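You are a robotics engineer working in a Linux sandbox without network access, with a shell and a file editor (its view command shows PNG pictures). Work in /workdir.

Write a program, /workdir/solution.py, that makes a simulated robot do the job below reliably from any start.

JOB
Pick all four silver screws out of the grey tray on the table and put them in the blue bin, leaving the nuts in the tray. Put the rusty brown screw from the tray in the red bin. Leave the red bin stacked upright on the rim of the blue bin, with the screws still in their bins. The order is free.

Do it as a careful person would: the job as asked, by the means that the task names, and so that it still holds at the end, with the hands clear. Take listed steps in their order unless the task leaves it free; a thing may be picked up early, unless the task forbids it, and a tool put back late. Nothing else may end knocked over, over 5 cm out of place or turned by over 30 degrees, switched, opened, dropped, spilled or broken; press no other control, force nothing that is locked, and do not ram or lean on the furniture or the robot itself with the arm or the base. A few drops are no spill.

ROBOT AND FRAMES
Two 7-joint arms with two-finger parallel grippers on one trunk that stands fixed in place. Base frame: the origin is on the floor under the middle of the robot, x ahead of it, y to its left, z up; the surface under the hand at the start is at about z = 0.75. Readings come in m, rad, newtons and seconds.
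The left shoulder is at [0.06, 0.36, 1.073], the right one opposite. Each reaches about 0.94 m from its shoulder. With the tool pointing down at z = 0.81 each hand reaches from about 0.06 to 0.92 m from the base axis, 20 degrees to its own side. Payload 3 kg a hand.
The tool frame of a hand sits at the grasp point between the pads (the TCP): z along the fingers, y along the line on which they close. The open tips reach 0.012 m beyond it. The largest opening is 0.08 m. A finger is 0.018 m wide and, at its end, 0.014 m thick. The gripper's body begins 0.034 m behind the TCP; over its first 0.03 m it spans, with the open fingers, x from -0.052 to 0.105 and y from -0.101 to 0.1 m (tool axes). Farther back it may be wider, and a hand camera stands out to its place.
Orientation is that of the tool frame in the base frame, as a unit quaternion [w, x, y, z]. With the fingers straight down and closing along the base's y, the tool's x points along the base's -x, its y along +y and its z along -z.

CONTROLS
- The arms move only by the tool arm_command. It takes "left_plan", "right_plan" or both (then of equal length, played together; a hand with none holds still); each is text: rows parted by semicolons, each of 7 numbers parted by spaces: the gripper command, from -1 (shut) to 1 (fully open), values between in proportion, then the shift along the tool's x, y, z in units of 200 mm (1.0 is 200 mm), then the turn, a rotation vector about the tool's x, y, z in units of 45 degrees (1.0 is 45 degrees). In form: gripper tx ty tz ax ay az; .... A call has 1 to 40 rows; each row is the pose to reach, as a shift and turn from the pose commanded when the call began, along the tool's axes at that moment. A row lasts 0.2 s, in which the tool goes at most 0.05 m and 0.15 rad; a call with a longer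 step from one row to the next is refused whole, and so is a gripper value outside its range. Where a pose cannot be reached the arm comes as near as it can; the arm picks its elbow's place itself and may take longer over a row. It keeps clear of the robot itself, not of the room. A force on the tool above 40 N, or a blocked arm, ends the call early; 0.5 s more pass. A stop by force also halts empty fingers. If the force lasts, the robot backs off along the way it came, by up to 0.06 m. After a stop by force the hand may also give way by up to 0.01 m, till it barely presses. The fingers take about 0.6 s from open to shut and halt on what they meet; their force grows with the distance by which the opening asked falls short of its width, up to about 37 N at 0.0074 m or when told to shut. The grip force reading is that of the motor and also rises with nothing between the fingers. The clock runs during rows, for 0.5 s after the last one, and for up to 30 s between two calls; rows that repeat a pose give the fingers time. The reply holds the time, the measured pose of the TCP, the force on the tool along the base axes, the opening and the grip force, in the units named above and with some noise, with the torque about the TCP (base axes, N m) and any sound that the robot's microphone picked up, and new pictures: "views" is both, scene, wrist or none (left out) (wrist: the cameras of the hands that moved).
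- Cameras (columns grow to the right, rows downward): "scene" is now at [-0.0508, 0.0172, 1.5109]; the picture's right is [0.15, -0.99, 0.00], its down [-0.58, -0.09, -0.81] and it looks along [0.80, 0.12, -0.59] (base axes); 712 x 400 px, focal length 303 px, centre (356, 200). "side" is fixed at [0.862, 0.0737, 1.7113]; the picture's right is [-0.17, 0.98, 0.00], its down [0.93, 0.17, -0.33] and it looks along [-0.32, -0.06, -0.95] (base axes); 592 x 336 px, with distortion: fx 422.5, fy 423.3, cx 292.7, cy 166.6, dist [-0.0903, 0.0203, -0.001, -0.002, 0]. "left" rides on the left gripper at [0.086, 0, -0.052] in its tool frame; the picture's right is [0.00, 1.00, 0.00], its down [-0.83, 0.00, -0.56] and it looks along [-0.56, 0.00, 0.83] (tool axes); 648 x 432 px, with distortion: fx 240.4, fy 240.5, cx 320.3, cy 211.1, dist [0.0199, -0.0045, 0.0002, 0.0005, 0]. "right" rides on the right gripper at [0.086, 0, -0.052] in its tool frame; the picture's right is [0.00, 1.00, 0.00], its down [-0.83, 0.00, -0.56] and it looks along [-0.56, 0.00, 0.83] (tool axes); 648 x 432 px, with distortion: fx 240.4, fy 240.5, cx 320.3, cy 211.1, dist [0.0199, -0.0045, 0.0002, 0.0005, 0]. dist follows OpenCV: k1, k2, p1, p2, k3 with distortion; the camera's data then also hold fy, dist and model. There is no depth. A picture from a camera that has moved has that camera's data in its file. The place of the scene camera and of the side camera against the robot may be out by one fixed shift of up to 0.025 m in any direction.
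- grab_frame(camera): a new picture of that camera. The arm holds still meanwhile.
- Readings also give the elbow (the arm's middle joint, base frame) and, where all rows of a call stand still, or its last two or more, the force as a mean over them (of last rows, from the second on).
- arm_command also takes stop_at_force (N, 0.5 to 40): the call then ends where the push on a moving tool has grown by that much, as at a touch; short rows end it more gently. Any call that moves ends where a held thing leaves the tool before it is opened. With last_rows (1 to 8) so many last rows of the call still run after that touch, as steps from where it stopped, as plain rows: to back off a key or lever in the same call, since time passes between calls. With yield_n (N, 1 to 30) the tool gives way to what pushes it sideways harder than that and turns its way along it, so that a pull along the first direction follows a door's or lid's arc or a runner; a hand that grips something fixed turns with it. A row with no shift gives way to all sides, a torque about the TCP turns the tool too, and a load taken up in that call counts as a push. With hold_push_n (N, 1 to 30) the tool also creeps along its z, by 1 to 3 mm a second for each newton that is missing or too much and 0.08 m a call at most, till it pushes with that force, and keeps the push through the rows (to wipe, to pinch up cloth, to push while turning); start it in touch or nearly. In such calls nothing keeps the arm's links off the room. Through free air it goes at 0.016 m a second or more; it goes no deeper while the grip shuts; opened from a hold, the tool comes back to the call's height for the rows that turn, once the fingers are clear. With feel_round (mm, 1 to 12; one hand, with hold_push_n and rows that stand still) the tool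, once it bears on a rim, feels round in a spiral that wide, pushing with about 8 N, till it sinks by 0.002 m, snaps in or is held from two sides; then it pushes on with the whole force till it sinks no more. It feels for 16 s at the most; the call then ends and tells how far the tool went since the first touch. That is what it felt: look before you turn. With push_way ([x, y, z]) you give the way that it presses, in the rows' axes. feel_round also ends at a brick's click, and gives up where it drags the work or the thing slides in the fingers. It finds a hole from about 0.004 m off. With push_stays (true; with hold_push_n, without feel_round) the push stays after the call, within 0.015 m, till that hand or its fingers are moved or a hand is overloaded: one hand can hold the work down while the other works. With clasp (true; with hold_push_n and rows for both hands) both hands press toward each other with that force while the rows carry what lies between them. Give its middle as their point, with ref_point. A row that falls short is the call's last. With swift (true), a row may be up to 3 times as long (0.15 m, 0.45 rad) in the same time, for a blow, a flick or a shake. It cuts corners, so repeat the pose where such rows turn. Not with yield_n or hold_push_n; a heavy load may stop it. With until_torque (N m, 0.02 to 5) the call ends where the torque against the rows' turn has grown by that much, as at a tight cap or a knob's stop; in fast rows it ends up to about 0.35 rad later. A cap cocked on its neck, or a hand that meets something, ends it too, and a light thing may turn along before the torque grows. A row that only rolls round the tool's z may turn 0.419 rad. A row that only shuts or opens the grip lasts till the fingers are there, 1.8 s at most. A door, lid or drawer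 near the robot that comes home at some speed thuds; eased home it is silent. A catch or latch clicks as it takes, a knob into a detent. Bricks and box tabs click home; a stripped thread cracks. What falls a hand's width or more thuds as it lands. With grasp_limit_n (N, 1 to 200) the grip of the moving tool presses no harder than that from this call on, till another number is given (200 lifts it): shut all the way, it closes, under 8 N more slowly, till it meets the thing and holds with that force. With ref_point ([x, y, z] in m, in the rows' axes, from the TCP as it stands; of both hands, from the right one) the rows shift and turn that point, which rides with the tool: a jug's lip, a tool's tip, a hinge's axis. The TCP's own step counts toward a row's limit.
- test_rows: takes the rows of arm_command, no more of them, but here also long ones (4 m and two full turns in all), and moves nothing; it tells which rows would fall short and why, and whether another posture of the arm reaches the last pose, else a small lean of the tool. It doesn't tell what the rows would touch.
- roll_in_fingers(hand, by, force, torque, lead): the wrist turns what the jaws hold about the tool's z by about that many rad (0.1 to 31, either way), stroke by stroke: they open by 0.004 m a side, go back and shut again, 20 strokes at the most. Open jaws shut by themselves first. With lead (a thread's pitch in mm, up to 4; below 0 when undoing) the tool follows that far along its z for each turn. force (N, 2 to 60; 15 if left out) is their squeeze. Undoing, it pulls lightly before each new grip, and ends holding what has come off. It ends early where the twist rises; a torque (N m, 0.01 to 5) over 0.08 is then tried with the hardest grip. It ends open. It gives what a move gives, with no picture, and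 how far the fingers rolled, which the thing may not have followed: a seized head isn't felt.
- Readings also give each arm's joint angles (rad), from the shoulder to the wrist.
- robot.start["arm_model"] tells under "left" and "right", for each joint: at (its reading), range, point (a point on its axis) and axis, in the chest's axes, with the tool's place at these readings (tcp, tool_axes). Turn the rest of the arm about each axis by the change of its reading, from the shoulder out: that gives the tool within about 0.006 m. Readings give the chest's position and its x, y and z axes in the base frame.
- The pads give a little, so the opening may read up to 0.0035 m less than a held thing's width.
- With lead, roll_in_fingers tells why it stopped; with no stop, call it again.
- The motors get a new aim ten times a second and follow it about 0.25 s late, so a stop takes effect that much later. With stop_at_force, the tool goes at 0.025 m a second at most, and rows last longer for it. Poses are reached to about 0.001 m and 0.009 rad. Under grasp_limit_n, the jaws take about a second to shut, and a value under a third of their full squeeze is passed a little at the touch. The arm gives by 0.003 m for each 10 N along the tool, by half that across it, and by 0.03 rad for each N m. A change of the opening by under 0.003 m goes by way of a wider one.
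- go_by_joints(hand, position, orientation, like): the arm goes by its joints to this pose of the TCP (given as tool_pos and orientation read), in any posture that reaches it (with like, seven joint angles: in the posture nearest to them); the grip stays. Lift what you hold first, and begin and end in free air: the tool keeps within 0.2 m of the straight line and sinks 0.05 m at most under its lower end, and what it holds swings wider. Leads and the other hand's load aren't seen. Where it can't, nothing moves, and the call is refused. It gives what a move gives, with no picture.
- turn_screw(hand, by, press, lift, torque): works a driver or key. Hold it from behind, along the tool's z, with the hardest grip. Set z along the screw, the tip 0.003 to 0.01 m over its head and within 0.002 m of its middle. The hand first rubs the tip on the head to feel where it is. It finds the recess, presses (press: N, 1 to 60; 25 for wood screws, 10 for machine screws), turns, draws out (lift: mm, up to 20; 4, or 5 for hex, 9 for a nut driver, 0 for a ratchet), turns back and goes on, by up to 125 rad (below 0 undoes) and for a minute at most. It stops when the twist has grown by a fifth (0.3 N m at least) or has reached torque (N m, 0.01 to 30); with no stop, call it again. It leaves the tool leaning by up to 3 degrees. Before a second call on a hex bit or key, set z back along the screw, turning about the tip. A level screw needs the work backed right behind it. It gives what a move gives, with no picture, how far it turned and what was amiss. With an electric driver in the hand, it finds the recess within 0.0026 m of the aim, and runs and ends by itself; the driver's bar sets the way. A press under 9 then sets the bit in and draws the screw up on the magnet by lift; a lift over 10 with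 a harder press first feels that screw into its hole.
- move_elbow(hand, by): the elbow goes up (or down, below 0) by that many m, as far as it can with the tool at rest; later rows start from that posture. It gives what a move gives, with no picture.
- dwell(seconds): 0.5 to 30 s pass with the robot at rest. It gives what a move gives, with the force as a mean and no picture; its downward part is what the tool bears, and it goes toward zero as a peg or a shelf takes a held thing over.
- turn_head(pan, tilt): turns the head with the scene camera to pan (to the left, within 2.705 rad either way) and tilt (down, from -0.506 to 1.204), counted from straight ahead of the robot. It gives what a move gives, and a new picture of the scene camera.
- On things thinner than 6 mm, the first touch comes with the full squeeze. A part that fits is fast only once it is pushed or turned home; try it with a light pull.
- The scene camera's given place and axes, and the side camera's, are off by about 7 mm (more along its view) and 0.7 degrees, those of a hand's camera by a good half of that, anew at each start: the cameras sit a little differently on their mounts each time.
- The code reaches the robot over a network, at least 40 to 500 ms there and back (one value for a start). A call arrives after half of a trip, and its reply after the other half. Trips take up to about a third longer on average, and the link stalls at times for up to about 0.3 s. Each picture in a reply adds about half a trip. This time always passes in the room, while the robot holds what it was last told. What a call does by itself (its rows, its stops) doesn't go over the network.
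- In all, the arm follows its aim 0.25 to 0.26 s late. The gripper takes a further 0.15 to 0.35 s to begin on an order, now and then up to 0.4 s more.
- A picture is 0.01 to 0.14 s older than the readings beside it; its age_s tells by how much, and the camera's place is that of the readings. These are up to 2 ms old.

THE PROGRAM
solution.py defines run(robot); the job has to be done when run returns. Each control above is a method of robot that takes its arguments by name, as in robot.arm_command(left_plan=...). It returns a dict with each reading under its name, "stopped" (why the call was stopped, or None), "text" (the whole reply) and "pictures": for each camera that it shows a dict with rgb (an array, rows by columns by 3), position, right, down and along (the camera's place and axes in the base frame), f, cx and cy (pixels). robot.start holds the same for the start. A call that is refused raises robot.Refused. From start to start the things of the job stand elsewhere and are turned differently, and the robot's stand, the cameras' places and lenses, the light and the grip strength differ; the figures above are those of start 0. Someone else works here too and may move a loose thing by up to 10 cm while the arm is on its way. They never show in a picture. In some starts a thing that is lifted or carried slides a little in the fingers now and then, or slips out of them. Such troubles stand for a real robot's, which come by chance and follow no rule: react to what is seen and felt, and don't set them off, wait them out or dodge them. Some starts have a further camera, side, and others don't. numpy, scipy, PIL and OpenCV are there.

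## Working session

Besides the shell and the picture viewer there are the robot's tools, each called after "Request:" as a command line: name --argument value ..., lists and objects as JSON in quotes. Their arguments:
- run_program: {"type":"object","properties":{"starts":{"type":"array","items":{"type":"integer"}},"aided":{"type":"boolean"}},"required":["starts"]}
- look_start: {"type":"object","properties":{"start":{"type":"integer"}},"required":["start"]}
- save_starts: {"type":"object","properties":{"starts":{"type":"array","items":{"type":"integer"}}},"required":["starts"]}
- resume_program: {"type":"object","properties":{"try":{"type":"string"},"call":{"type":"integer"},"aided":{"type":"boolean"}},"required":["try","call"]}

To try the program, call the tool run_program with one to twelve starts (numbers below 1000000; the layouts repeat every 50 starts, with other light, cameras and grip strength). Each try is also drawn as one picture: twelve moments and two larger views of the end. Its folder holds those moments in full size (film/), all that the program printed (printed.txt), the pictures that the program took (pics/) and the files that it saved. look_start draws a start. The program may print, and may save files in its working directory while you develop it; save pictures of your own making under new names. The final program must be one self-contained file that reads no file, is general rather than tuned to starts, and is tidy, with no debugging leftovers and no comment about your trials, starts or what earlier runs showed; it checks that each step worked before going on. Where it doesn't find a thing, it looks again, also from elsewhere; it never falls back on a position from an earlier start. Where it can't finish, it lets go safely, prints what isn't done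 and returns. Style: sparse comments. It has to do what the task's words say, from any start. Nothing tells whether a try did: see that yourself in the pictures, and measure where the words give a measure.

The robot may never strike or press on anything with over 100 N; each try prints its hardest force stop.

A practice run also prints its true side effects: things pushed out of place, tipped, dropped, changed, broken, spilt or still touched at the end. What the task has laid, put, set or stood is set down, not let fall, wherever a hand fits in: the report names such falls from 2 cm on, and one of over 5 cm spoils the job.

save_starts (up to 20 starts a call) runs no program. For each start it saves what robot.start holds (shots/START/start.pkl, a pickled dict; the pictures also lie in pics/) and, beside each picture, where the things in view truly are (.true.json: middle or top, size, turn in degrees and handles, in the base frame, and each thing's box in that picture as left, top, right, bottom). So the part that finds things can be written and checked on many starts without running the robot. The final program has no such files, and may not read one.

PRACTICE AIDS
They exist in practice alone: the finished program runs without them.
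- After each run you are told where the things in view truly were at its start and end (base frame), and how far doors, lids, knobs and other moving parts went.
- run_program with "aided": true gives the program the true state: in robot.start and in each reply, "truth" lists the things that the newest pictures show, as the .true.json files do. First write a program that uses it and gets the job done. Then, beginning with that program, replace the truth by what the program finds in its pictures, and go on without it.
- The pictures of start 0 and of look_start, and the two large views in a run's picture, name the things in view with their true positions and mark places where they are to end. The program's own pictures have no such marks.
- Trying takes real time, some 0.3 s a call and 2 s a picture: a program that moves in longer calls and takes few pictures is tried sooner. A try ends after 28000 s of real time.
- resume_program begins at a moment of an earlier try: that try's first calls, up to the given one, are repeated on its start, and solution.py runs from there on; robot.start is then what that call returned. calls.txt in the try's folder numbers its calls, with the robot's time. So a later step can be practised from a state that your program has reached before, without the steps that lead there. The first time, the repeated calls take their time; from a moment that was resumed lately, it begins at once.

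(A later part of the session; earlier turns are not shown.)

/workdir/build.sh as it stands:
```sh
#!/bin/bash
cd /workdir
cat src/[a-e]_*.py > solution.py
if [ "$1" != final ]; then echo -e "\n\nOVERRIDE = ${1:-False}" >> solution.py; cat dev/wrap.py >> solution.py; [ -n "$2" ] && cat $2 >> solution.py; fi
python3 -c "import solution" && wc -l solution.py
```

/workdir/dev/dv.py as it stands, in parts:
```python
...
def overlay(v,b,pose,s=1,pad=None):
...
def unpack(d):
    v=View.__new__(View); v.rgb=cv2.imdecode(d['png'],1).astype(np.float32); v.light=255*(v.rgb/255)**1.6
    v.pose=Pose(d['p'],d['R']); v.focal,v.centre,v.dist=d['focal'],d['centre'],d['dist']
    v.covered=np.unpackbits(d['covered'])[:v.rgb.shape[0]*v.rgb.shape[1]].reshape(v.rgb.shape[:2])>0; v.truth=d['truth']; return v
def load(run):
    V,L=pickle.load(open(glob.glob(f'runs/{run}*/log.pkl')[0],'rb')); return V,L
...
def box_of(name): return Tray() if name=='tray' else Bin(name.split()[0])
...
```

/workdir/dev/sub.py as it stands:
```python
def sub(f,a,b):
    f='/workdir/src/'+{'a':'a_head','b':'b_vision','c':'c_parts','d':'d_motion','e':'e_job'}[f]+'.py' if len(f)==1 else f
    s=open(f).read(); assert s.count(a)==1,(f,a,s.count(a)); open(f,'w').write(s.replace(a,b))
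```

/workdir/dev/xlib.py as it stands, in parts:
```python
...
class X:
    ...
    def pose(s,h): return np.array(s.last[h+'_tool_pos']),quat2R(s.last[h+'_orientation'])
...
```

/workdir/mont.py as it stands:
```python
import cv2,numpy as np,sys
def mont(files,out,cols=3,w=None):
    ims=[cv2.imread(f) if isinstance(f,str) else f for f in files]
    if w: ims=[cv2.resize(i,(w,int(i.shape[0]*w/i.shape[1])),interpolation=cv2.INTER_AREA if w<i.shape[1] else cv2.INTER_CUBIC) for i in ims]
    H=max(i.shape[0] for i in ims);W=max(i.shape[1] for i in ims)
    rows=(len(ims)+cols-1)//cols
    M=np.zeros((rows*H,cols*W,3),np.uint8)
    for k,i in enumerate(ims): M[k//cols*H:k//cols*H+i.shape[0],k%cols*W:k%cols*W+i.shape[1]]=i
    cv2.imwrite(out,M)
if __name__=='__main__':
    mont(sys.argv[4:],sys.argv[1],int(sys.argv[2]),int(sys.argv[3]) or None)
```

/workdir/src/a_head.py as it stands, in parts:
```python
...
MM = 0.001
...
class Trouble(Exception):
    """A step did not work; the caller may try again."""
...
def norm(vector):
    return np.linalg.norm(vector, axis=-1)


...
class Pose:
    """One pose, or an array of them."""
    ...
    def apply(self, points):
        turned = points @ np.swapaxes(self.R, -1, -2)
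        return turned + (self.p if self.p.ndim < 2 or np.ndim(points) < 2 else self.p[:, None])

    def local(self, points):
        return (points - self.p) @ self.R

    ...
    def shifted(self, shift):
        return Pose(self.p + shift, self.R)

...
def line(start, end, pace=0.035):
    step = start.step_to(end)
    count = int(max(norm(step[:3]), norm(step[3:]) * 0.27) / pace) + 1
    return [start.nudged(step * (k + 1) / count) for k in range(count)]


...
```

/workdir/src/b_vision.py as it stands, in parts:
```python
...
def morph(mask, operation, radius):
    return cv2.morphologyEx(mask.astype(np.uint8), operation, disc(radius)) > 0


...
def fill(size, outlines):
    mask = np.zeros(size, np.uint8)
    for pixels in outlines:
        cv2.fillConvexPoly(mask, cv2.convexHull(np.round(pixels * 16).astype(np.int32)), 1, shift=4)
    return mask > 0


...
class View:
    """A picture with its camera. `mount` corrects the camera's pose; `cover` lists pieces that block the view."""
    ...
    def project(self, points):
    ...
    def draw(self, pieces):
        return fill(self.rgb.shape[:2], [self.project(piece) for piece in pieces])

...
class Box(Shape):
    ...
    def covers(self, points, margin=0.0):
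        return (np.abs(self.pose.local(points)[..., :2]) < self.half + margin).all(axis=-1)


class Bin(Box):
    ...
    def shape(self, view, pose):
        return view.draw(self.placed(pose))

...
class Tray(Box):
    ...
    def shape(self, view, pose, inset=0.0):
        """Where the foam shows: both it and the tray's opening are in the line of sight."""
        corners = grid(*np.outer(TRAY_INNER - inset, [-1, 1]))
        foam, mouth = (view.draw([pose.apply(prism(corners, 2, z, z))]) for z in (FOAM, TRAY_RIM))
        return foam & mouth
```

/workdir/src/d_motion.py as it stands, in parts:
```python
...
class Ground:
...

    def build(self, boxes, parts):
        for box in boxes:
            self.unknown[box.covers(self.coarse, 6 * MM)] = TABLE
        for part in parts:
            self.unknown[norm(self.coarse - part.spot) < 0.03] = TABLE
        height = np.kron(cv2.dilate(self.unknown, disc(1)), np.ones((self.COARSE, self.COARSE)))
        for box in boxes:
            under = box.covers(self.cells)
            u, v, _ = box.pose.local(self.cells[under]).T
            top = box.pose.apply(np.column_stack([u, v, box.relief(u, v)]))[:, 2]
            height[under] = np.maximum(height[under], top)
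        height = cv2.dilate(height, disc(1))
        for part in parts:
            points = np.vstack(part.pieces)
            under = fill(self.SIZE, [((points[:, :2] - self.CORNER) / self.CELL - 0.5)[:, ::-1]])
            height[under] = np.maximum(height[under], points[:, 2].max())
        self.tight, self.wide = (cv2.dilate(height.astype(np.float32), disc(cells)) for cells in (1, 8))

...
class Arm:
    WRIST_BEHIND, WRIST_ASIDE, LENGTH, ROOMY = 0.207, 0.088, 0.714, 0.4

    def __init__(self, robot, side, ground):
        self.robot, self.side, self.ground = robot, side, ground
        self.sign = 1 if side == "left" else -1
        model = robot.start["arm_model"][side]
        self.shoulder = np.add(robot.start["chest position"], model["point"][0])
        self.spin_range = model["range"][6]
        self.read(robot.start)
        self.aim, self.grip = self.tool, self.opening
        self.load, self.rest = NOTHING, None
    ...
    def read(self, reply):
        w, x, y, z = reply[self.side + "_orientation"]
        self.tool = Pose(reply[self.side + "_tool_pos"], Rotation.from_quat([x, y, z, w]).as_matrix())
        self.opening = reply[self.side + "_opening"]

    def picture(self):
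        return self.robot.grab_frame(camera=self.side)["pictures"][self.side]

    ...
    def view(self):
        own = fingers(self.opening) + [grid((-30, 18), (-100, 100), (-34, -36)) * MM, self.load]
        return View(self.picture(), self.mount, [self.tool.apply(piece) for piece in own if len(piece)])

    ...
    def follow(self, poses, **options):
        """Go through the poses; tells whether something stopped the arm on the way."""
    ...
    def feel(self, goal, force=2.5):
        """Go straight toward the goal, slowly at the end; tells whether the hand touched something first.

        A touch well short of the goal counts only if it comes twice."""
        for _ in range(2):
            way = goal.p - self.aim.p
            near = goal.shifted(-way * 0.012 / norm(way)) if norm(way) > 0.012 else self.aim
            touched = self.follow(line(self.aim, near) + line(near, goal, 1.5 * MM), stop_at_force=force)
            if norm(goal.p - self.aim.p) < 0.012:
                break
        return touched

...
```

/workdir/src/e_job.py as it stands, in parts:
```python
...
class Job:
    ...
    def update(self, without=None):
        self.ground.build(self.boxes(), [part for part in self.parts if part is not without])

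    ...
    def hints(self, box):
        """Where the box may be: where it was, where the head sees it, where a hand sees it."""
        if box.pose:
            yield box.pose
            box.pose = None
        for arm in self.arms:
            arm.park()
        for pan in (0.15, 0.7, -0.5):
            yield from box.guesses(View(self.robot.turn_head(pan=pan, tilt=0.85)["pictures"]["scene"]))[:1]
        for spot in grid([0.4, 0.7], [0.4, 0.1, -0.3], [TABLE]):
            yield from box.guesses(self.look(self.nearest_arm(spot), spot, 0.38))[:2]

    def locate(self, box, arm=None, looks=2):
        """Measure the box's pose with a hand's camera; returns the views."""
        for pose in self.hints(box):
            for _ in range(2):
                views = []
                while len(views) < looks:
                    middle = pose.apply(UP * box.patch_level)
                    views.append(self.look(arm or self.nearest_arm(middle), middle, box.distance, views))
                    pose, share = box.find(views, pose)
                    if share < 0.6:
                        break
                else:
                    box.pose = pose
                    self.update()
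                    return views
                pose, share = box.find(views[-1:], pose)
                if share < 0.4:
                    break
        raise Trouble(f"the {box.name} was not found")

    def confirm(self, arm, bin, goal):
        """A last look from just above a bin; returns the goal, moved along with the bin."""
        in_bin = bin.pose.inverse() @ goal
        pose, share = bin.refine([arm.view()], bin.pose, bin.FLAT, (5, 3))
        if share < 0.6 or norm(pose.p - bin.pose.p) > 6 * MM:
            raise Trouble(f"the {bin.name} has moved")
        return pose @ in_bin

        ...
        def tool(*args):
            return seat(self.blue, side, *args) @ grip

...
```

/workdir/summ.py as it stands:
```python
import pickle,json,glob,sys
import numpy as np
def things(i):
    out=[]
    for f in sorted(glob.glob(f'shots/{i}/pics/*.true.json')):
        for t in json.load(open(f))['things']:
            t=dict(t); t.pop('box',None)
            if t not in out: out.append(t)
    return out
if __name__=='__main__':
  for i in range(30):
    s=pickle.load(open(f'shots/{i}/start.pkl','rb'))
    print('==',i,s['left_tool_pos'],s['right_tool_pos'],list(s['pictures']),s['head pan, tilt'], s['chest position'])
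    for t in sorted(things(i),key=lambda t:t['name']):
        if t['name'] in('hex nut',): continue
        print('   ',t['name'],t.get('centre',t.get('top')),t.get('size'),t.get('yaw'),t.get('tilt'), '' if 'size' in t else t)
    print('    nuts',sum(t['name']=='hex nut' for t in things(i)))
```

```bash
cd /workdir && grep -B9 -A8 "STOP" runs/020_start68/trace.txt | cut -c1-260; echo ======; grep -B7 -A3 "has moved" runs/020_start1/trace.txt | cut -c1-220; echo =====; grep -n "TRUTH" runs/020_*/trace.txt | cut -c1-200
```

```text
    set_grip right (0) -> 0.0099
[234s] set_down (right)
    feel right ([0.4663 0.1899 0.7549] yaw -134.7 p/r 12.1/-7.4) -> True at [0.4668 0.1898 0.766 ] yaw -134.4 p/r 12.1/-7.3 F [1.0, -0.6, 0.3]
    set_grip right (0.0220) -> 0.0218
[252s] pick (lying/silver/45@[0.46 0.18]:1.00)
    plan_pick  (lying/silver/45@[0.46 0.18]:1.00) -> (left, hold(open 0.019, along 0.009000000000000001))
    scan (v25, v26) nuts 0 | lying/silver/40@[0.46  0.179]:0.83 err 1.5
    plan_pick  (lying/silver/40@[0.46  0.179]:0.83) -> (left, hold(open 0.019, along 0.009000000000000001))
    scan (v27) nuts 0 | lying/silver/40@[0.46  0.179]:0.80 err 1.5
      #154 STOP stopped in row 9 (left hand): the force on the tool passed its limit at 40 N (the readings are from after the stop); the commanded pose is now the mea
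      SHORT [0.4668 0.1847 0.759 ] yaw 40.0 p/r -0.0/0.0 err [ 0.1675  0.0565 -3.4    -0.6843  1.88   -2.316 ] ([0.028, 0.435, 0.279, 2.517, -0.529, 0.236, -1.644], [0.2635, 0.3304, 1.3259], '')
the left arm did not get to its goal
[287s] pick (lying/silver/40@[0.46  0.179]:0.83)
    plan_pick  (lying/silver/40@[0.46  0.179]:0.83) -> (left, hold(open 0.016, along -0.004))
    scan (v28, v29) nuts 0 | lying/silver/40@[0.46 0.18]:0.84 err 1.1
    plan_pick  (lying/silver/40@[0.46 0.18]:0.84) -> (left, hold(open 0.016, along -0.004))
    scan (v30) nuts 0 | lying/silver/40@[0.46 0.18]:0.83 err 1.1
    feel left ([0.457  0.1775 0.759 ] yaw -140.0 p/r -0.0/0.0) -> True at [0.4574 0.1778 0.7624] yaw -140.0 p/r 0.1/0.2 F [-0.6, -0.5, 0.5]
======
    scan (v24) nuts 0 | standing/silver/0@[ 0.716 -0.111]:0.83 err 0.8
    feel left ([ 0.7181 -0.1131  0.8366] yaw 135.0 p/r 12.0/0.0) -> False at [ 0.7178 -0.1128  0.8362] yaw 135.2 p/r 11.7/0.1 F [-0.1, -0.2, -0.7]
    set_grip left (0, 7) -> 0.0054
    set_grip left (0) -> 0.0047
[226s] deposit (left, blue bin)
    find blue bin ((v25), [0.6447 0.1987 0.75  ] yaw 20.9 p/r -0.0/0.0) -> ([0.6449 0.199  0.75  ] yaw 20.9 p/r -0.0/0.0, 0.8842)
    refine blue bin (v26) step [ -0.1722  -1.6258   0.       0.       0.     -15.0365] share 0.56
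the blue bin has moved
[236s] deposit (left, blue bin)
    find blue bin ((v27), [0.6449 0.199  0.75  ] yaw 20.9 p/r -0.0/0.0) -> ([0.6458 0.197  0.75  ] yaw 20.4 p/r -0.0/0.0, 0.6769)
    refine blue bin (v28) step [-0.5084  1.8108  0.      0.      0.      5.1814] share 0.78
--
    scan (v31) nuts 0 | standing/silver/0@[0.656 0.008]:0.90 err 0.4
    feel left ([0.6564 0.0075 0.8357] yaw -165.0 p/r -0.0/1.5) -> False at [0.6564 0.0063 0.8356] yaw -165.1 p/r -0.0/1.7 F [-1.0, 0.5, 0.3]
    set_grip left (0, 7) -> 0.0053
    set_grip left (0) -> 0.0046
[274s] deposit (left, blue bin)
    find blue bin ((v32), [0.6458 0.197  0.75  ] yaw 20.4 p/r -0.0/0.0) -> ([0.6445 0.1986 0.75  ] yaw 20.9 p/r -0.0/0.0, 1.0000)
    refine blue bin (v33) step [ 0.4378 -1.13    0.      0.      0.     -6.1846] share 0.50
the blue bin has moved
[284s] deposit (left, blue bin)
    find blue bin ((v34), [0.6445 0.1986 0.75  ] yaw 20.9 p/r -0.0/0.0) -> ([0.6456 0.1972 0.75  ] yaw 20.4 p/r -0.0/0.0, 0.8192)
    refine blue bin (v35) step [-0.3455  1.7304  0.      0.      0.      6.4506] share 0.77
=====
runs/020_start0/trace.txt:99:      #258 TRUTH red parts bin [0.519, 0.284, 0.787] 179.0 -> [0.816, 0.169, 0.893] 180.0 tilt 0
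runs/020_start0/trace.txt:101:      #263 TRUTH red parts bin [0.816, 0.169, 0.893] 180.0 -> [0.67, 0.179, 0.861] -178.0 tilt 5
runs/020_start0/trace.txt:104:      #266 TRUTH blue parts bin [0.671, 0.18, 0.787] -178.0 -> [0.667, 0.18, 0.787] -178.0 tilt 0
runs/020_start0/trace.txt:105:      #266 TRUTH red parts bin [0.67, 0.179, 0.861] -178.0 -> [0.664, 0.178, 0.862] -178.0 tilt 5
runs/020_start0/trace.txt:108:      #268 TRUTH red parts bin [0.664, 0.178, 0.862] -178.0 -> [0.667, 0.178, 0.859] -178.0 tilt 0
runs/020_start1/trace.txt:96:      #246 TRUTH red parts bin [0.343, 0.007, 0.787] 169.0 -> [0.504, 0.226, 0.892] 165.0 tilt 0
runs/020_start1/trace.txt:98:      #251 TRUTH red parts bin [0.504, 0.226, 0.892] 165.0 -> [0.646, 0.198, 0.86] 111.0 tilt 5
runs/020_start1/trace.txt:101:      #254 TRUTH red parts bin [0.646, 0.198, 0.86] 111.0 -> [0.647, 0.193, 0.862] 111.0 tilt 5
runs/020_start1/trace.txt:104:      #256 TRUTH red parts bin [0.647, 0.193, 0.862] 111.0 -> [0.647, 0.195, 0.859] 111.0 tilt 0
runs/020_start2/trace.txt:88:      #228 TRUTH red parts bin [0.422, 0.045, 0.787] 139.0 -> [0.578, 0.144, 0.89] 135.0 tilt 0
runs/020_start2/trace.txt:90:      #233 TRUTH red parts bin [0.578, 0.144, 0.89] 135.0 -> [0.657, 0.02, 0.86] 90.0 tilt 5
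runs/020_start2/trace.txt:93:      #236 TRUTH blue parts bin [0.657, 0.02, 0.787] 89.0 -> [0.657, 0.017, 0.787] 89.0 tilt 0
runs/020_start2/trace.txt:94:      #236 TRUTH red parts bin [0.657, 0.02, 0.86] 90.0 -> [0.656, 0.014, 0.862] 89.0 tilt 5
runs/020_start2/trace.txt:97:      #238 TRUTH red parts bin [0.656, 0.014, 0.862] 89.0 -> [0.657, 0.017, 0.858] 89.0 tilt 0
runs/020_start4/trace.txt:99:      #258 TRUTH red parts bin [0.349, 0.09, 0.787] -46.0 -> [0.732, 0.333, 0.89] -45.0 tilt 0
runs/020_start4/trace.txt:101:      #263 TRUTH red parts bin [0.732, 0.333, 0.89] -45.0 -> [0.827, 0.224, 0.86] -156.0 tilt 5
runs/020_start4/trace.txt:104:      #266 TRUTH red parts bin [0.827, 0.224, 0.86] -156.0 -> [0.822, 0.222, 0.862] -157.0 tilt 5
runs/020_start4/trace.txt:107:      #268 TRUTH red parts bin [0.822, 0.222, 0.862] -157.0 -> [0.824, 0.222, 0.858] -156.0 tilt 0
runs/020_start5/trace.txt:113:      #307 TRUTH red parts bin [0.264, 0.131, 0.787] 27.0 -> [0.681, 0.285, 0.891] 120.0 tilt 16
runs/020_start5/trace.txt:116:      #311 TRUTH red parts bin [0.681, 0.285, 0.891] 120.0 -> [0.352, 0.583, 1.11] 165.0 tilt 16
runs/020_start5/trace.txt:117:      #315 TRUTH red parts bin [0.352, 0.583, 1.11] 165.0 -> [0.673, 0.244, 0.892] 135.0 tilt 16
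runs/020_start5/trace.txt:120:      #320 TRUTH red parts bin [0.673, 0.244, 0.892] 135.0 -> [0.706, 0.227, 0.892] 135.0 tilt 16
runs/020_start5/trace.txt:123:      #325 TRUTH red parts bin [0.706, 0.227, 0.892] 135.0 -> [0.659, 0.213, 0.891] 135.0 tilt 16
runs/020_start5/trace.txt:126:      #329 TRUTH red parts bin [0.659, 0.213, 0.891] 135.0 -> [0.411, 0.163, 0.991] -75.0 tilt 16
runs/020_start5/trace.txt:127:      #333 TRUTH red parts bin [0.411, 0.163, 0.991] -75.0 -> [0.242, -0.077, 0.992] -120.0 tilt 16
runs/020_start5/trace.txt:128:      #337 TRUTH red parts bin [0.242, -0.077, 0.992] -120.0 -> [0.606, 0.126, 0.893] 180.0 tilt 16
runs/020_start5/trace.txt:131:      #341 TRUTH red parts bin [0.606, 0.126, 0.893] 180.0 -> [0.612, 0.158, 0.891] -180.0 tilt 16
runs/020_start5/trace.txt:134:      #349 TRUTH red parts bin [0.612, 0.158, 0.891] -180.0 -> [0.352, 0.539, 1.111] -135.0 tilt 16
runs/020_start5/trace.txt:135:      #356 TRUTH red parts bin [0.352, 0.539, 1.111] -135.0 -> [0.656, 0.223, 0.89] 180.0 tilt 16
runs/020_start5/trace.txt:138:      #360 TRUTH red parts bin [0.656, 0.223, 0.89] 180.0 -> [0.463, 0.389, 0.993] -165.0 tilt 16
runs/020_start5/trace.txt:139:      #364 TRUTH red parts bin [0.463, 0.389, 0.993] -165.0 -> [0.489, 0.209, 0.99] 165.0 tilt 16
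runs/020_start5/trace.txt:140:      #371 TRUTH red parts bin [0.489, 0.209, 0.99] 165.0 -> [0.345, 0.549, 1.112] -150.0 tilt 16
runs/020_start5/trace.txt:143:      #379 TRUTH red parts bin [0.345, 0.549, 1.112] -150.0 -> [0.639, 0.18, 0.893] 165.0 tilt 16
runs/020_start5/trace.txt:146:      #385 TRUTH red parts bin [0.639, 0.181, 0.892] 165.0 -> [0.41, 0.163, 0.99] -75.0 tilt 16
runs/020_start5/trace.txt:147:      #389 TRUTH red parts bin [0.41, 0.163, 0.99] -75.0 -> [0.24, -0.076, 0.992] -120.0 tilt 16
runs/020_start5/trace.txt:148:      #393 TRUTH red parts bin [0.24, -0.076, 0.992] -120.0 -> [0.618, 0.12, 0.892] -180.0 tilt 17
runs/020_start5/trace.txt:151:      #397 TRUTH red parts bin [0.618, 0.12, 0.892] -180.0 -> [0.605, 0.156, 0.891] 180.0 tilt 16
runs/020_start5/trace.txt:154:      #404 TRUTH red parts bin [0.605, 0.156, 0.891] 180.0 -> [0.352, 0.539, 1.112] -135.0 tilt 16
runs/020_start5/trace.txt:155:      #411 TRUTH red parts bin [0.352, 0.539, 1.112] -135.0 -> [0.655, 0.222, 0.892] 180.0 tilt 16
runs/020_start5/trace.txt:158:      #415 TRUTH red parts bin [0.655, 0.222, 0.892] 180.0 -> [0.461, 0.388, 0.991] -165.0 tilt 16
runs/020_start5/trace.txt:159:      #419 TRUTH red parts bin [0.461, 0.388, 0.991] -165.0 -> [0.492, 0.21, 0.992] 165.0 tilt 16
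runs/020_start5/trace.txt:160:      #426 TRUTH red parts bin [0.492, 0.21, 0.992] 165.0 -> [0.348, 0.549, 1.111] -150.0 tilt 16
runs/020_start5/trace.txt:163:      #433 TRUTH red parts bin [0.348, 0.549, 1.111] -150.0 -> [0.264, 0.033, 0.929] -135.0 tilt 16
runs/020_start5/trace.txt:164:      #438 TRUTH red parts bin [0.264, 0.033, 0.929] -135.0 -> [0.432, 0.148, 0.787] -135.0 tilt 0
runs/020_start5/trace.txt:182:      #483 TRUTH red parts bin [0.432, 0.148, 0.787] -135.0 -> [0.807, 0.299, 0.892] -105.0 tilt 0
runs/020_start5/trace.txt:184:      #488 TRUTH red parts bin [0.807, 0.299, 0.892] -105.0 -> [0.76, 0.164, 0.86] -118.0 tilt 5
runs/020_start5/trace.txt:187:      #491 TRUTH blue parts bin [0.761, 0.164, 0.787] -119.0 -> [0.759, 0.162, 0.787] -119.0 tilt 0
runs/020_start5/trace.txt:188:      #491 TRUTH red parts bin [0.76, 0.164, 0.86] -118.0 -> [0.758, 0.158, 0.863] -119.0 tilt 5
runs/020_start5/trace.txt:191:      #493 TRUTH red parts bin [0.758, 0.158, 0.863] -119.0 -> [0.76, 0.161, 0.859] -119.0 tilt 0
runs/020_start68/trace.txt:129:      #350 TRUTH red parts bin [0.351, -0.022, 0.787] 93.0 -> [0.549, 0.33, 0.89] 150.0 tilt 0
runs/020_start68/trace.txt:131:      #355 TRUTH red parts bin [0.549, 0.33, 0.89] 150.0 -> [0.68, 0.267, 0.86] 173.0 tilt 5
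runs/020_start68/trace.txt:134:      #358 TRUTH blue parts bin [0.678, 0.267, 0.787] 173.0 -> [0.681, 0.267, 0.787] 173.0 tilt 0
runs/020_start68/trace.txt:135:      #358 TRUTH red parts bin [0.68, 0.267, 0.86] 173.0 -> [0.685, 0.266, 0.862] 173.0 tilt 5
runs/020_start68/trace.txt:138:      #360 TRUTH red parts bin [0.685, 0.266, 0.862] 173.0 -> [0.682, 0.266, 0.859] 173.0 tilt 0
```

```bash
cd /workdir && grep -n "not found" runs/020_start5/trace.txt; awk '/deposit/{n++} n>=1' runs/020_start5/trace.txt | grep -B32 -A12 -m1 "not found" | sed -E 's/ +/ /g' | cut -c1-200
```

```text
141:the blue bin was not found
161:the blue bin was not found
 feel left ([0.2213 0.1211 0.8032] yaw -62.9 p/r 16.0/0.0, 3) -> False at [0.2211 0.1202 0.8034] yaw -63.0 p/r 16.1/-0.2 F [-0.4, 0.1, -0.2]
 set_grip left (0, 7) -> 0.0085
 set_grip left (0) -> 0.0085
[526s] place_red (left)
 #307 TRUTH red parts bin [0.264, 0.131, 0.787] 27.0 -> [0.681, 0.285, 0.891] 120.0 tilt 16
 find blue bin ((v52), [0.7602 0.1639 0.75 ] yaw 151.6 p/r -0.0/0.0) -> ([0.7602 0.1639 0.75 ] yaw 151.6 p/r -0.0/0.0, 0.0000)
 find blue bin ((v52), [0.7602 0.1639 0.75 ] yaw 151.6 p/r -0.0/0.0) -> ([0.7602 0.1639 0.75 ] yaw 151.6 p/r -0.0/0.0, 0.0000)
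 #311 TRUTH red parts bin [0.681, 0.285, 0.891] 120.0 -> [0.352, 0.583, 1.11] 165.0 tilt 16
 #315 TRUTH red parts bin [0.352, 0.583, 1.11] 165.0 -> [0.673, 0.244, 0.892] 135.0 tilt 16
 find blue bin ((v54), [0.7764 0.1493 0.75 ] yaw 150.0 p/r -0.0/0.0) -> ([0.7764 0.1493 0.75 ] yaw 150.0 p/r -0.0/0.0, 0.0000)
 find blue bin ((v54), [0.7764 0.1493 0.75 ] yaw 150.0 p/r -0.0/0.0) -> ([0.7764 0.1493 0.75 ] yaw 150.0 p/r -0.0/0.0, 0.0000)
 #320 TRUTH red parts bin [0.673, 0.244, 0.892] 135.0 -> [0.706, 0.227, 0.892] 135.0 tilt 16
 find blue bin ((v56), [0.8138 0.1308 0.75 ] yaw 0.0 p/r -0.0/0.0) -> ([0.8138 0.1308 0.75 ] yaw 0.0 p/r -0.0/0.0, 0.0000)
 find blue bin ((v56), [0.8138 0.1308 0.75 ] yaw 0.0 p/r -0.0/0.0) -> ([0.8138 0.1308 0.75 ] yaw 0.0 p/r -0.0/0.0, 0.0000)
 #325 TRUTH red parts bin [0.706, 0.227, 0.892] 135.0 -> [0.659, 0.213, 0.891] 135.0 tilt 16
 find blue bin ((v58), [0.7658 0.1179 0.75 ] yaw 180.0 p/r -0.0/0.0) -> ([0.7658 0.1179 0.75 ] yaw 180.0 p/r -0.0/0.0, 0.0000)
 find blue bin ((v58), [0.7658 0.1179 0.75 ] yaw 180.0 p/r -0.0/0.0) -> ([0.7658 0.1179 0.75 ] yaw 180.0 p/r -0.0/0.0, 0.0000)
 #329 TRUTH red parts bin [0.659, 0.213, 0.891] 135.0 -> [0.411, 0.163, 0.991] -75.0 tilt 16
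 #333 TRUTH red parts bin [0.411, 0.163, 0.991] -75.0 -> [0.242, -0.077, 0.992] -120.0 tilt 16
 #337 TRUTH red parts bin [0.242, -0.077, 0.992] -120.0 -> [0.606, 0.126, 0.893] 180.0 tilt 16
 find blue bin ((v61), [0.7496 0.1349 0.75 ] yaw -150.0 p/r -0.0/0.0) -> ([0.7496 0.1349 0.75 ] yaw -150.0 p/r -0.0/0.0, 0.0000)
 find blue bin ((v61), [0.7496 0.1349 0.75 ] yaw -150.0 p/r -0.0/0.0) -> ([0.7496 0.1349 0.75 ] yaw -150.0 p/r -0.0/0.0, 0.0000)
 #341 TRUTH red parts bin [0.606, 0.126, 0.893] 180.0 -> [0.612, 0.158, 0.891] -180.0 tilt 16
 find blue bin ((v62), [0.7544 0.166 0.75 ] yaw 160.0 p/r -0.0/0.0) -> ([0.7544 0.166 0.75 ] yaw 160.0 p/r -0.0/0.0, 0.0000)
 find blue bin ((v62), [0.7544 0.166 0.75 ] yaw 160.0 p/r -0.0/0.0) -> ([0.7544 0.166 0.75 ] yaw 160.0 p/r -0.0/0.0, 0.0000)
 #349 TRUTH red parts bin [0.612, 0.158, 0.891] -180.0 -> [0.352, 0.539, 1.111] -135.0 tilt 16
 #356 TRUTH red parts bin [0.352, 0.539, 1.111] -135.0 -> [0.656, 0.223, 0.89] 180.0 tilt 16
 find blue bin ((v64), [0.8006 0.2296 0.75 ] yaw 20.0 p/r -0.0/0.0) -> ([0.8006 0.2296 0.75 ] yaw 20.0 p/r -0.0/0.0, 0.0000)
 find blue bin ((v64), [0.8006 0.2296 0.75 ] yaw 20.0 p/r -0.0/0.0) -> ([0.8006 0.2296 0.75 ] yaw 20.0 p/r -0.0/0.0, 0.0000)
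 #360 TRUTH red parts bin [0.656, 0.223, 0.89] 180.0 -> [0.463, 0.389, 0.993] -165.0 tilt 16
 #364 TRUTH red parts bin [0.463, 0.389, 0.993] -165.0 -> [0.489, 0.209, 0.99] 165.0 tilt 16
 #371 TRUTH red parts bin [0.489, 0.209, 0.99] 165.0 -> [0.345, 0.549, 1.112] -150.0 tilt 16
the blue bin was not found
[628s] place_red (left)
 #379 TRUTH red parts bin [0.345, 0.549, 1.112] -150.0 -> [0.639, 0.18, 0.893] 165.0 tilt 16
 find blue bin ((v69), [0.7766 0.1494 0.75 ] yaw 150.0 p/r -0.0/0.0) -> ([0.7766 0.1494 0.75 ] yaw 150.0 p/r -0.0/0.0, 0.0000)
 find blue bin ((v69), [0.7766 0.1494 0.75 ] yaw 150.0 p/r -0.0/0.0) -> ([0.7766 0.1494 0.75 ] yaw 150.0 p/r -0.0/0.0, 0.0000)
 #385 TRUTH red parts bin [0.639, 0.181, 0.892] 165.0 -> [0.41, 0.163, 0.99] -75.0 tilt 16
 #389 TRUTH red parts bin [0.41, 0.163, 0.99] -75.0 -> [0.24, -0.076, 0.992] -120.0 tilt 16
 #393 TRUTH red parts bin [0.24, -0.076, 0.992] -120.0 -> [0.618, 0.12, 0.892] -180.0 tilt 17
 find blue bin ((v74), [0.759 0.1298 0.75 ] yaw -130.0 p/r -0.0/0.0) -> ([0.759 0.1298 0.75 ] yaw -130.0 p/r -0.0/0.0, 0.0000)
 find blue bin ((v74), [0.759 0.1298 0.75 ] yaw -130.0 p/r -0.0/0.0) -> ([0.759 0.1298 0.75 ] yaw -130.0 p/r -0.0/0.0, 0.0000)
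 #397 TRUTH red parts bin [0.618, 0.12, 0.892] -180.0 -> [0.605, 0.156, 0.891] 180.0 tilt 16
 find blue bin ((v75), [0.7471 0.1631 0.75 ] yaw 170.0 p/r -0.0/0.0) -> ([0.7471 0.1631 0.75 ] yaw 170.0 p/r -0.0/0.0, 0.0000)
 find blue bin ((v75), [0.7471 0.1631 0.75 ] yaw 170.0 p/r -0.0/0.0) -> ([0.7471 0.1631 0.75 ] yaw 170.0 p/r -0.0/0.0, 0.0000)
```

```bash
cd /workdir && cat > dev/t17.py <<'EOF'
exec(open('dev/dv.py').read())
tiles=[]
for a in sys.argv[1:]:
    run,i,name=a.split(':'); V,L=load(run); v=unpack(V[int(i)]); name={'b':'blue bin','r':'red bin','t':'tray'}[name]
    e=[e for e in L if e[0]=='refine' and e[1]==name and int(i) in e[2]][0]
    im=overlay(v,box_of(name),Pose(*e[4]))
    im[morph(v.covered,cv2.MORPH_GRADIENT,1)]=(0,255,255)
    tiles.append(im)
if len(tiles)%2: tiles.append(tiles[0]*0)
cv2.imwrite('v/a.png',np.vstack([np.hstack(tiles[i:i+2]) for i in range(0,len(tiles),2)]))
EOF
python3 dev/t17.py 020_start5:52:b 020_start5:54:b 020_start1:26:b 020_start1:33:b 020_start1:27:b 020_start1:28:b; grep calibrate runs/020_start1/trace.txt
```

```text
    calibrate left () -> [ 0.0013 -0.0002 -0.0127 -0.0007 -0.0048 -0.0133]
    calibrate right () -> [-0.0027 -0.0003 -0.0008  0.0004  0.0001 -0.0005]
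```

View /workdir/v/a.png

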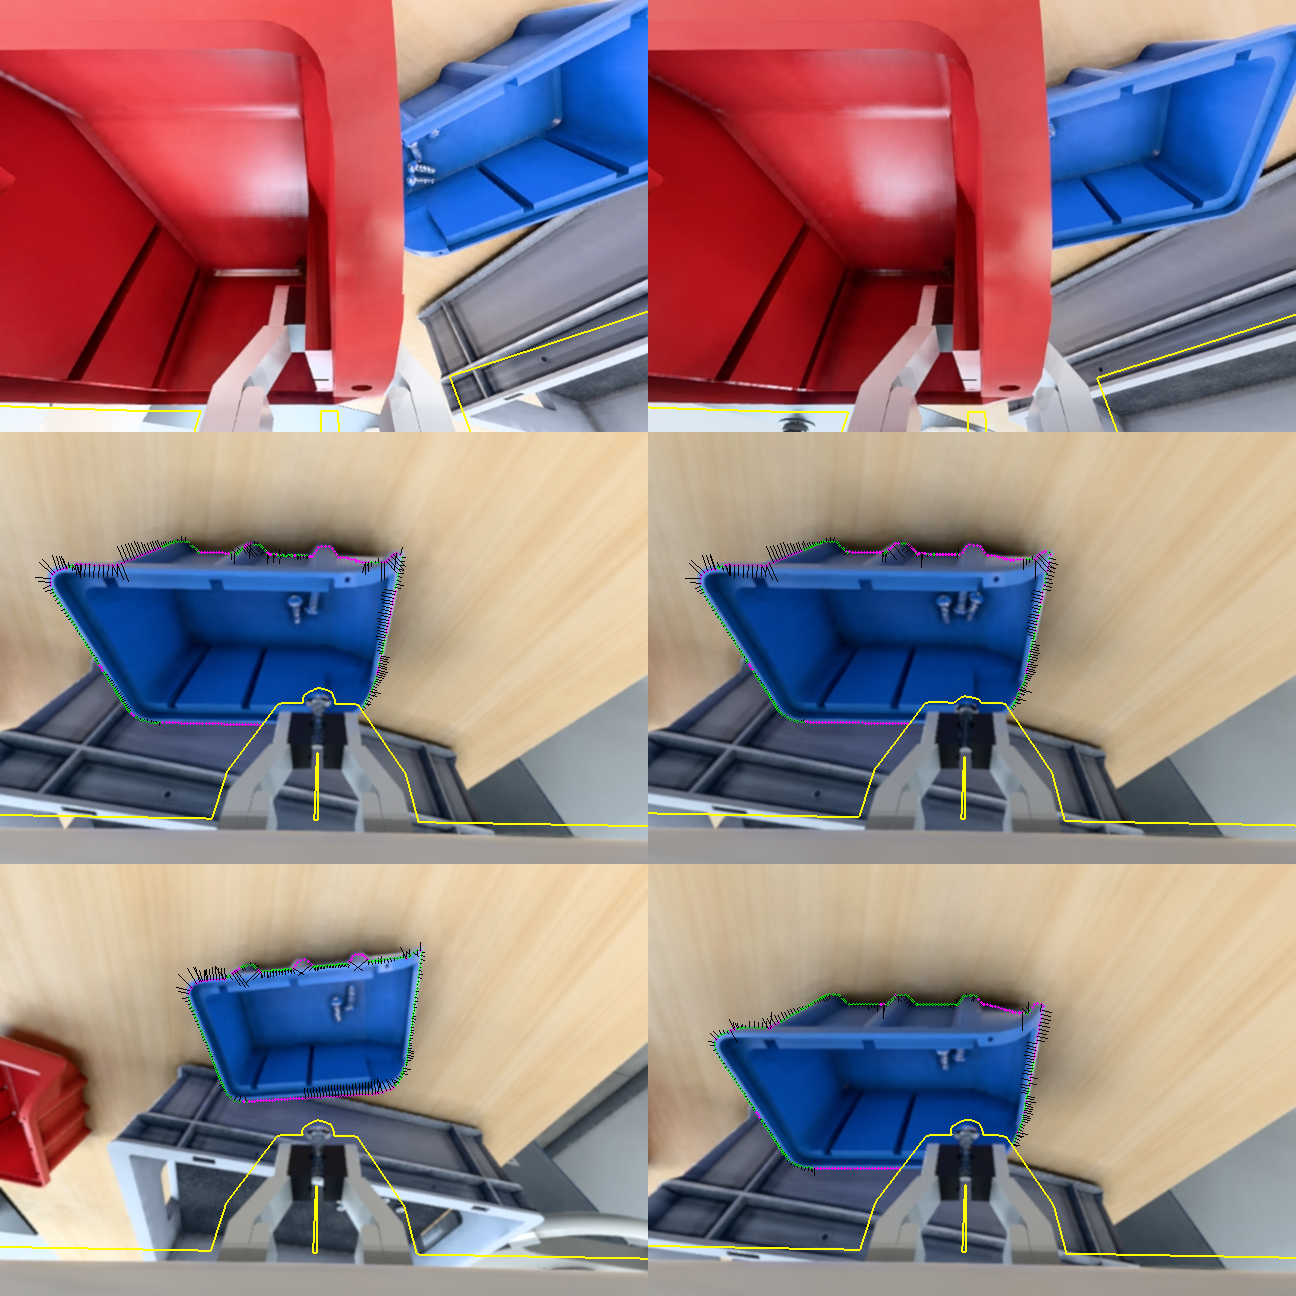

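```bash
cd /workdir && python3 - <<'EOF'
import sys; sys.path.insert(0,'dev')
from sub import sub
sub('b','''        return fill(self.rgb.shape[:2], [self.project(piece) for piece in pieces])''','''        ahead = (piece[self.pose.local(piece)[:, 2] > 5 * MM] for piece in pieces)
        return fill(self.rgb.shape[:2], [self.project(piece) for piece in ahead if len(piece)])''')
sub('d','self.load]\n        return View(self.picture(), self.mount, [self.tool.apply(piece) for piece in own if len(piece)])','self.load]\n        return View(self.picture(), self.mount, [self.tool.apply(piece) for piece in own])')
sub('e','if share < 0.6 or norm(pose.p - bin.pose.p) > 6 * MM:','if share < 0.4 or norm(pose.p - bin.pose.p) > 6 * MM:')
sub('d','''    def build(self, boxes, parts):''','''    def lose(self, box):
        """The box may now be anywhere near its last place."""
        near = box.covers(self.coarse, 0.1)
        self.unknown[near] = np.maximum(self.unknown[near], box.pose.p[2] + box.top)
        box.pose = None

    def build(self, boxes, parts):''')
sub('e','''            yield box.pose
            box.pose = None
''','''            yield box.pose
            self.ground.lose(box)
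            self.update()
''')
sub('e','''        if share < 0.6:
            self.red.pose = None
            raise Trouble("the red bin is not on the blue one")''','''        if share < 0.6:
            self.ground.lose(self.red)
            raise Trouble("the red bin is not on the blue one")''')
sub('d','''            near = goal.shifted(-way * 0.012 / norm(way)) if norm(way) > 0.012 else self.aim
            touched = self.follow(line(self.aim, near) + line(near, goal, 1.5 * MM), stop_at_force=force)
            if norm(goal.p - self.aim.p) < 0.012:''','''            near = goal.shifted(-way * self.SLOW / norm(way)) if norm(way) > self.SLOW else self.aim
            touched = self.follow(line(self.aim, near) + line(near, goal, MM), stop_at_force=force)
            if norm(goal.p - self.aim.p) < self.SLOW:''')
sub('d','''    WRIST_BEHIND, WRIST_ASIDE, LENGTH, ROOMY = 0.207, 0.088, 0.714, 0.4
''','''    WRIST_BEHIND, WRIST_ASIDE, LENGTH, ROOMY = 0.207, 0.088, 0.714, 0.4
    SLOW = 14 * MM
''')
EOF
./build.sh False; cat runs/0*/trace.txt | grep -v "^[ \[]" | grep -v "^check" | sort | uniq -c | sort -rn | head -20; grep -il "someone\|moved by\|slid in\|slipped" runs/*/*.txt | head
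```

```text
1435 solution.py
     24 no hand can take hold of the screw
     19 the left arm cannot get there
     18 the hand met something over the blue bin
     10 the fingers did not close on a screw
     10 Traceback (most recent call last):
     10 
      8 the left arm fell short
      8 TypeError: unsupported format string passed to numpy.ndarray.__format__
      7 the left arm did not get to its goal
      5 the table was not felt under the load
      4 no screw lies where one was seen
      2 the screw has moved
      2 the right arm fell short
      2 the red bin's feet did not sink into the blue bin's rim
      2 the fingers met the red bin's rim
      2 the blue bin was not found
      2 the blue bin has moved
      2 Not done: the red bin is not stacked on the blue bin.
      2 <run_path>.Trouble: the left arm fell short
      1 the red bin has moved
```

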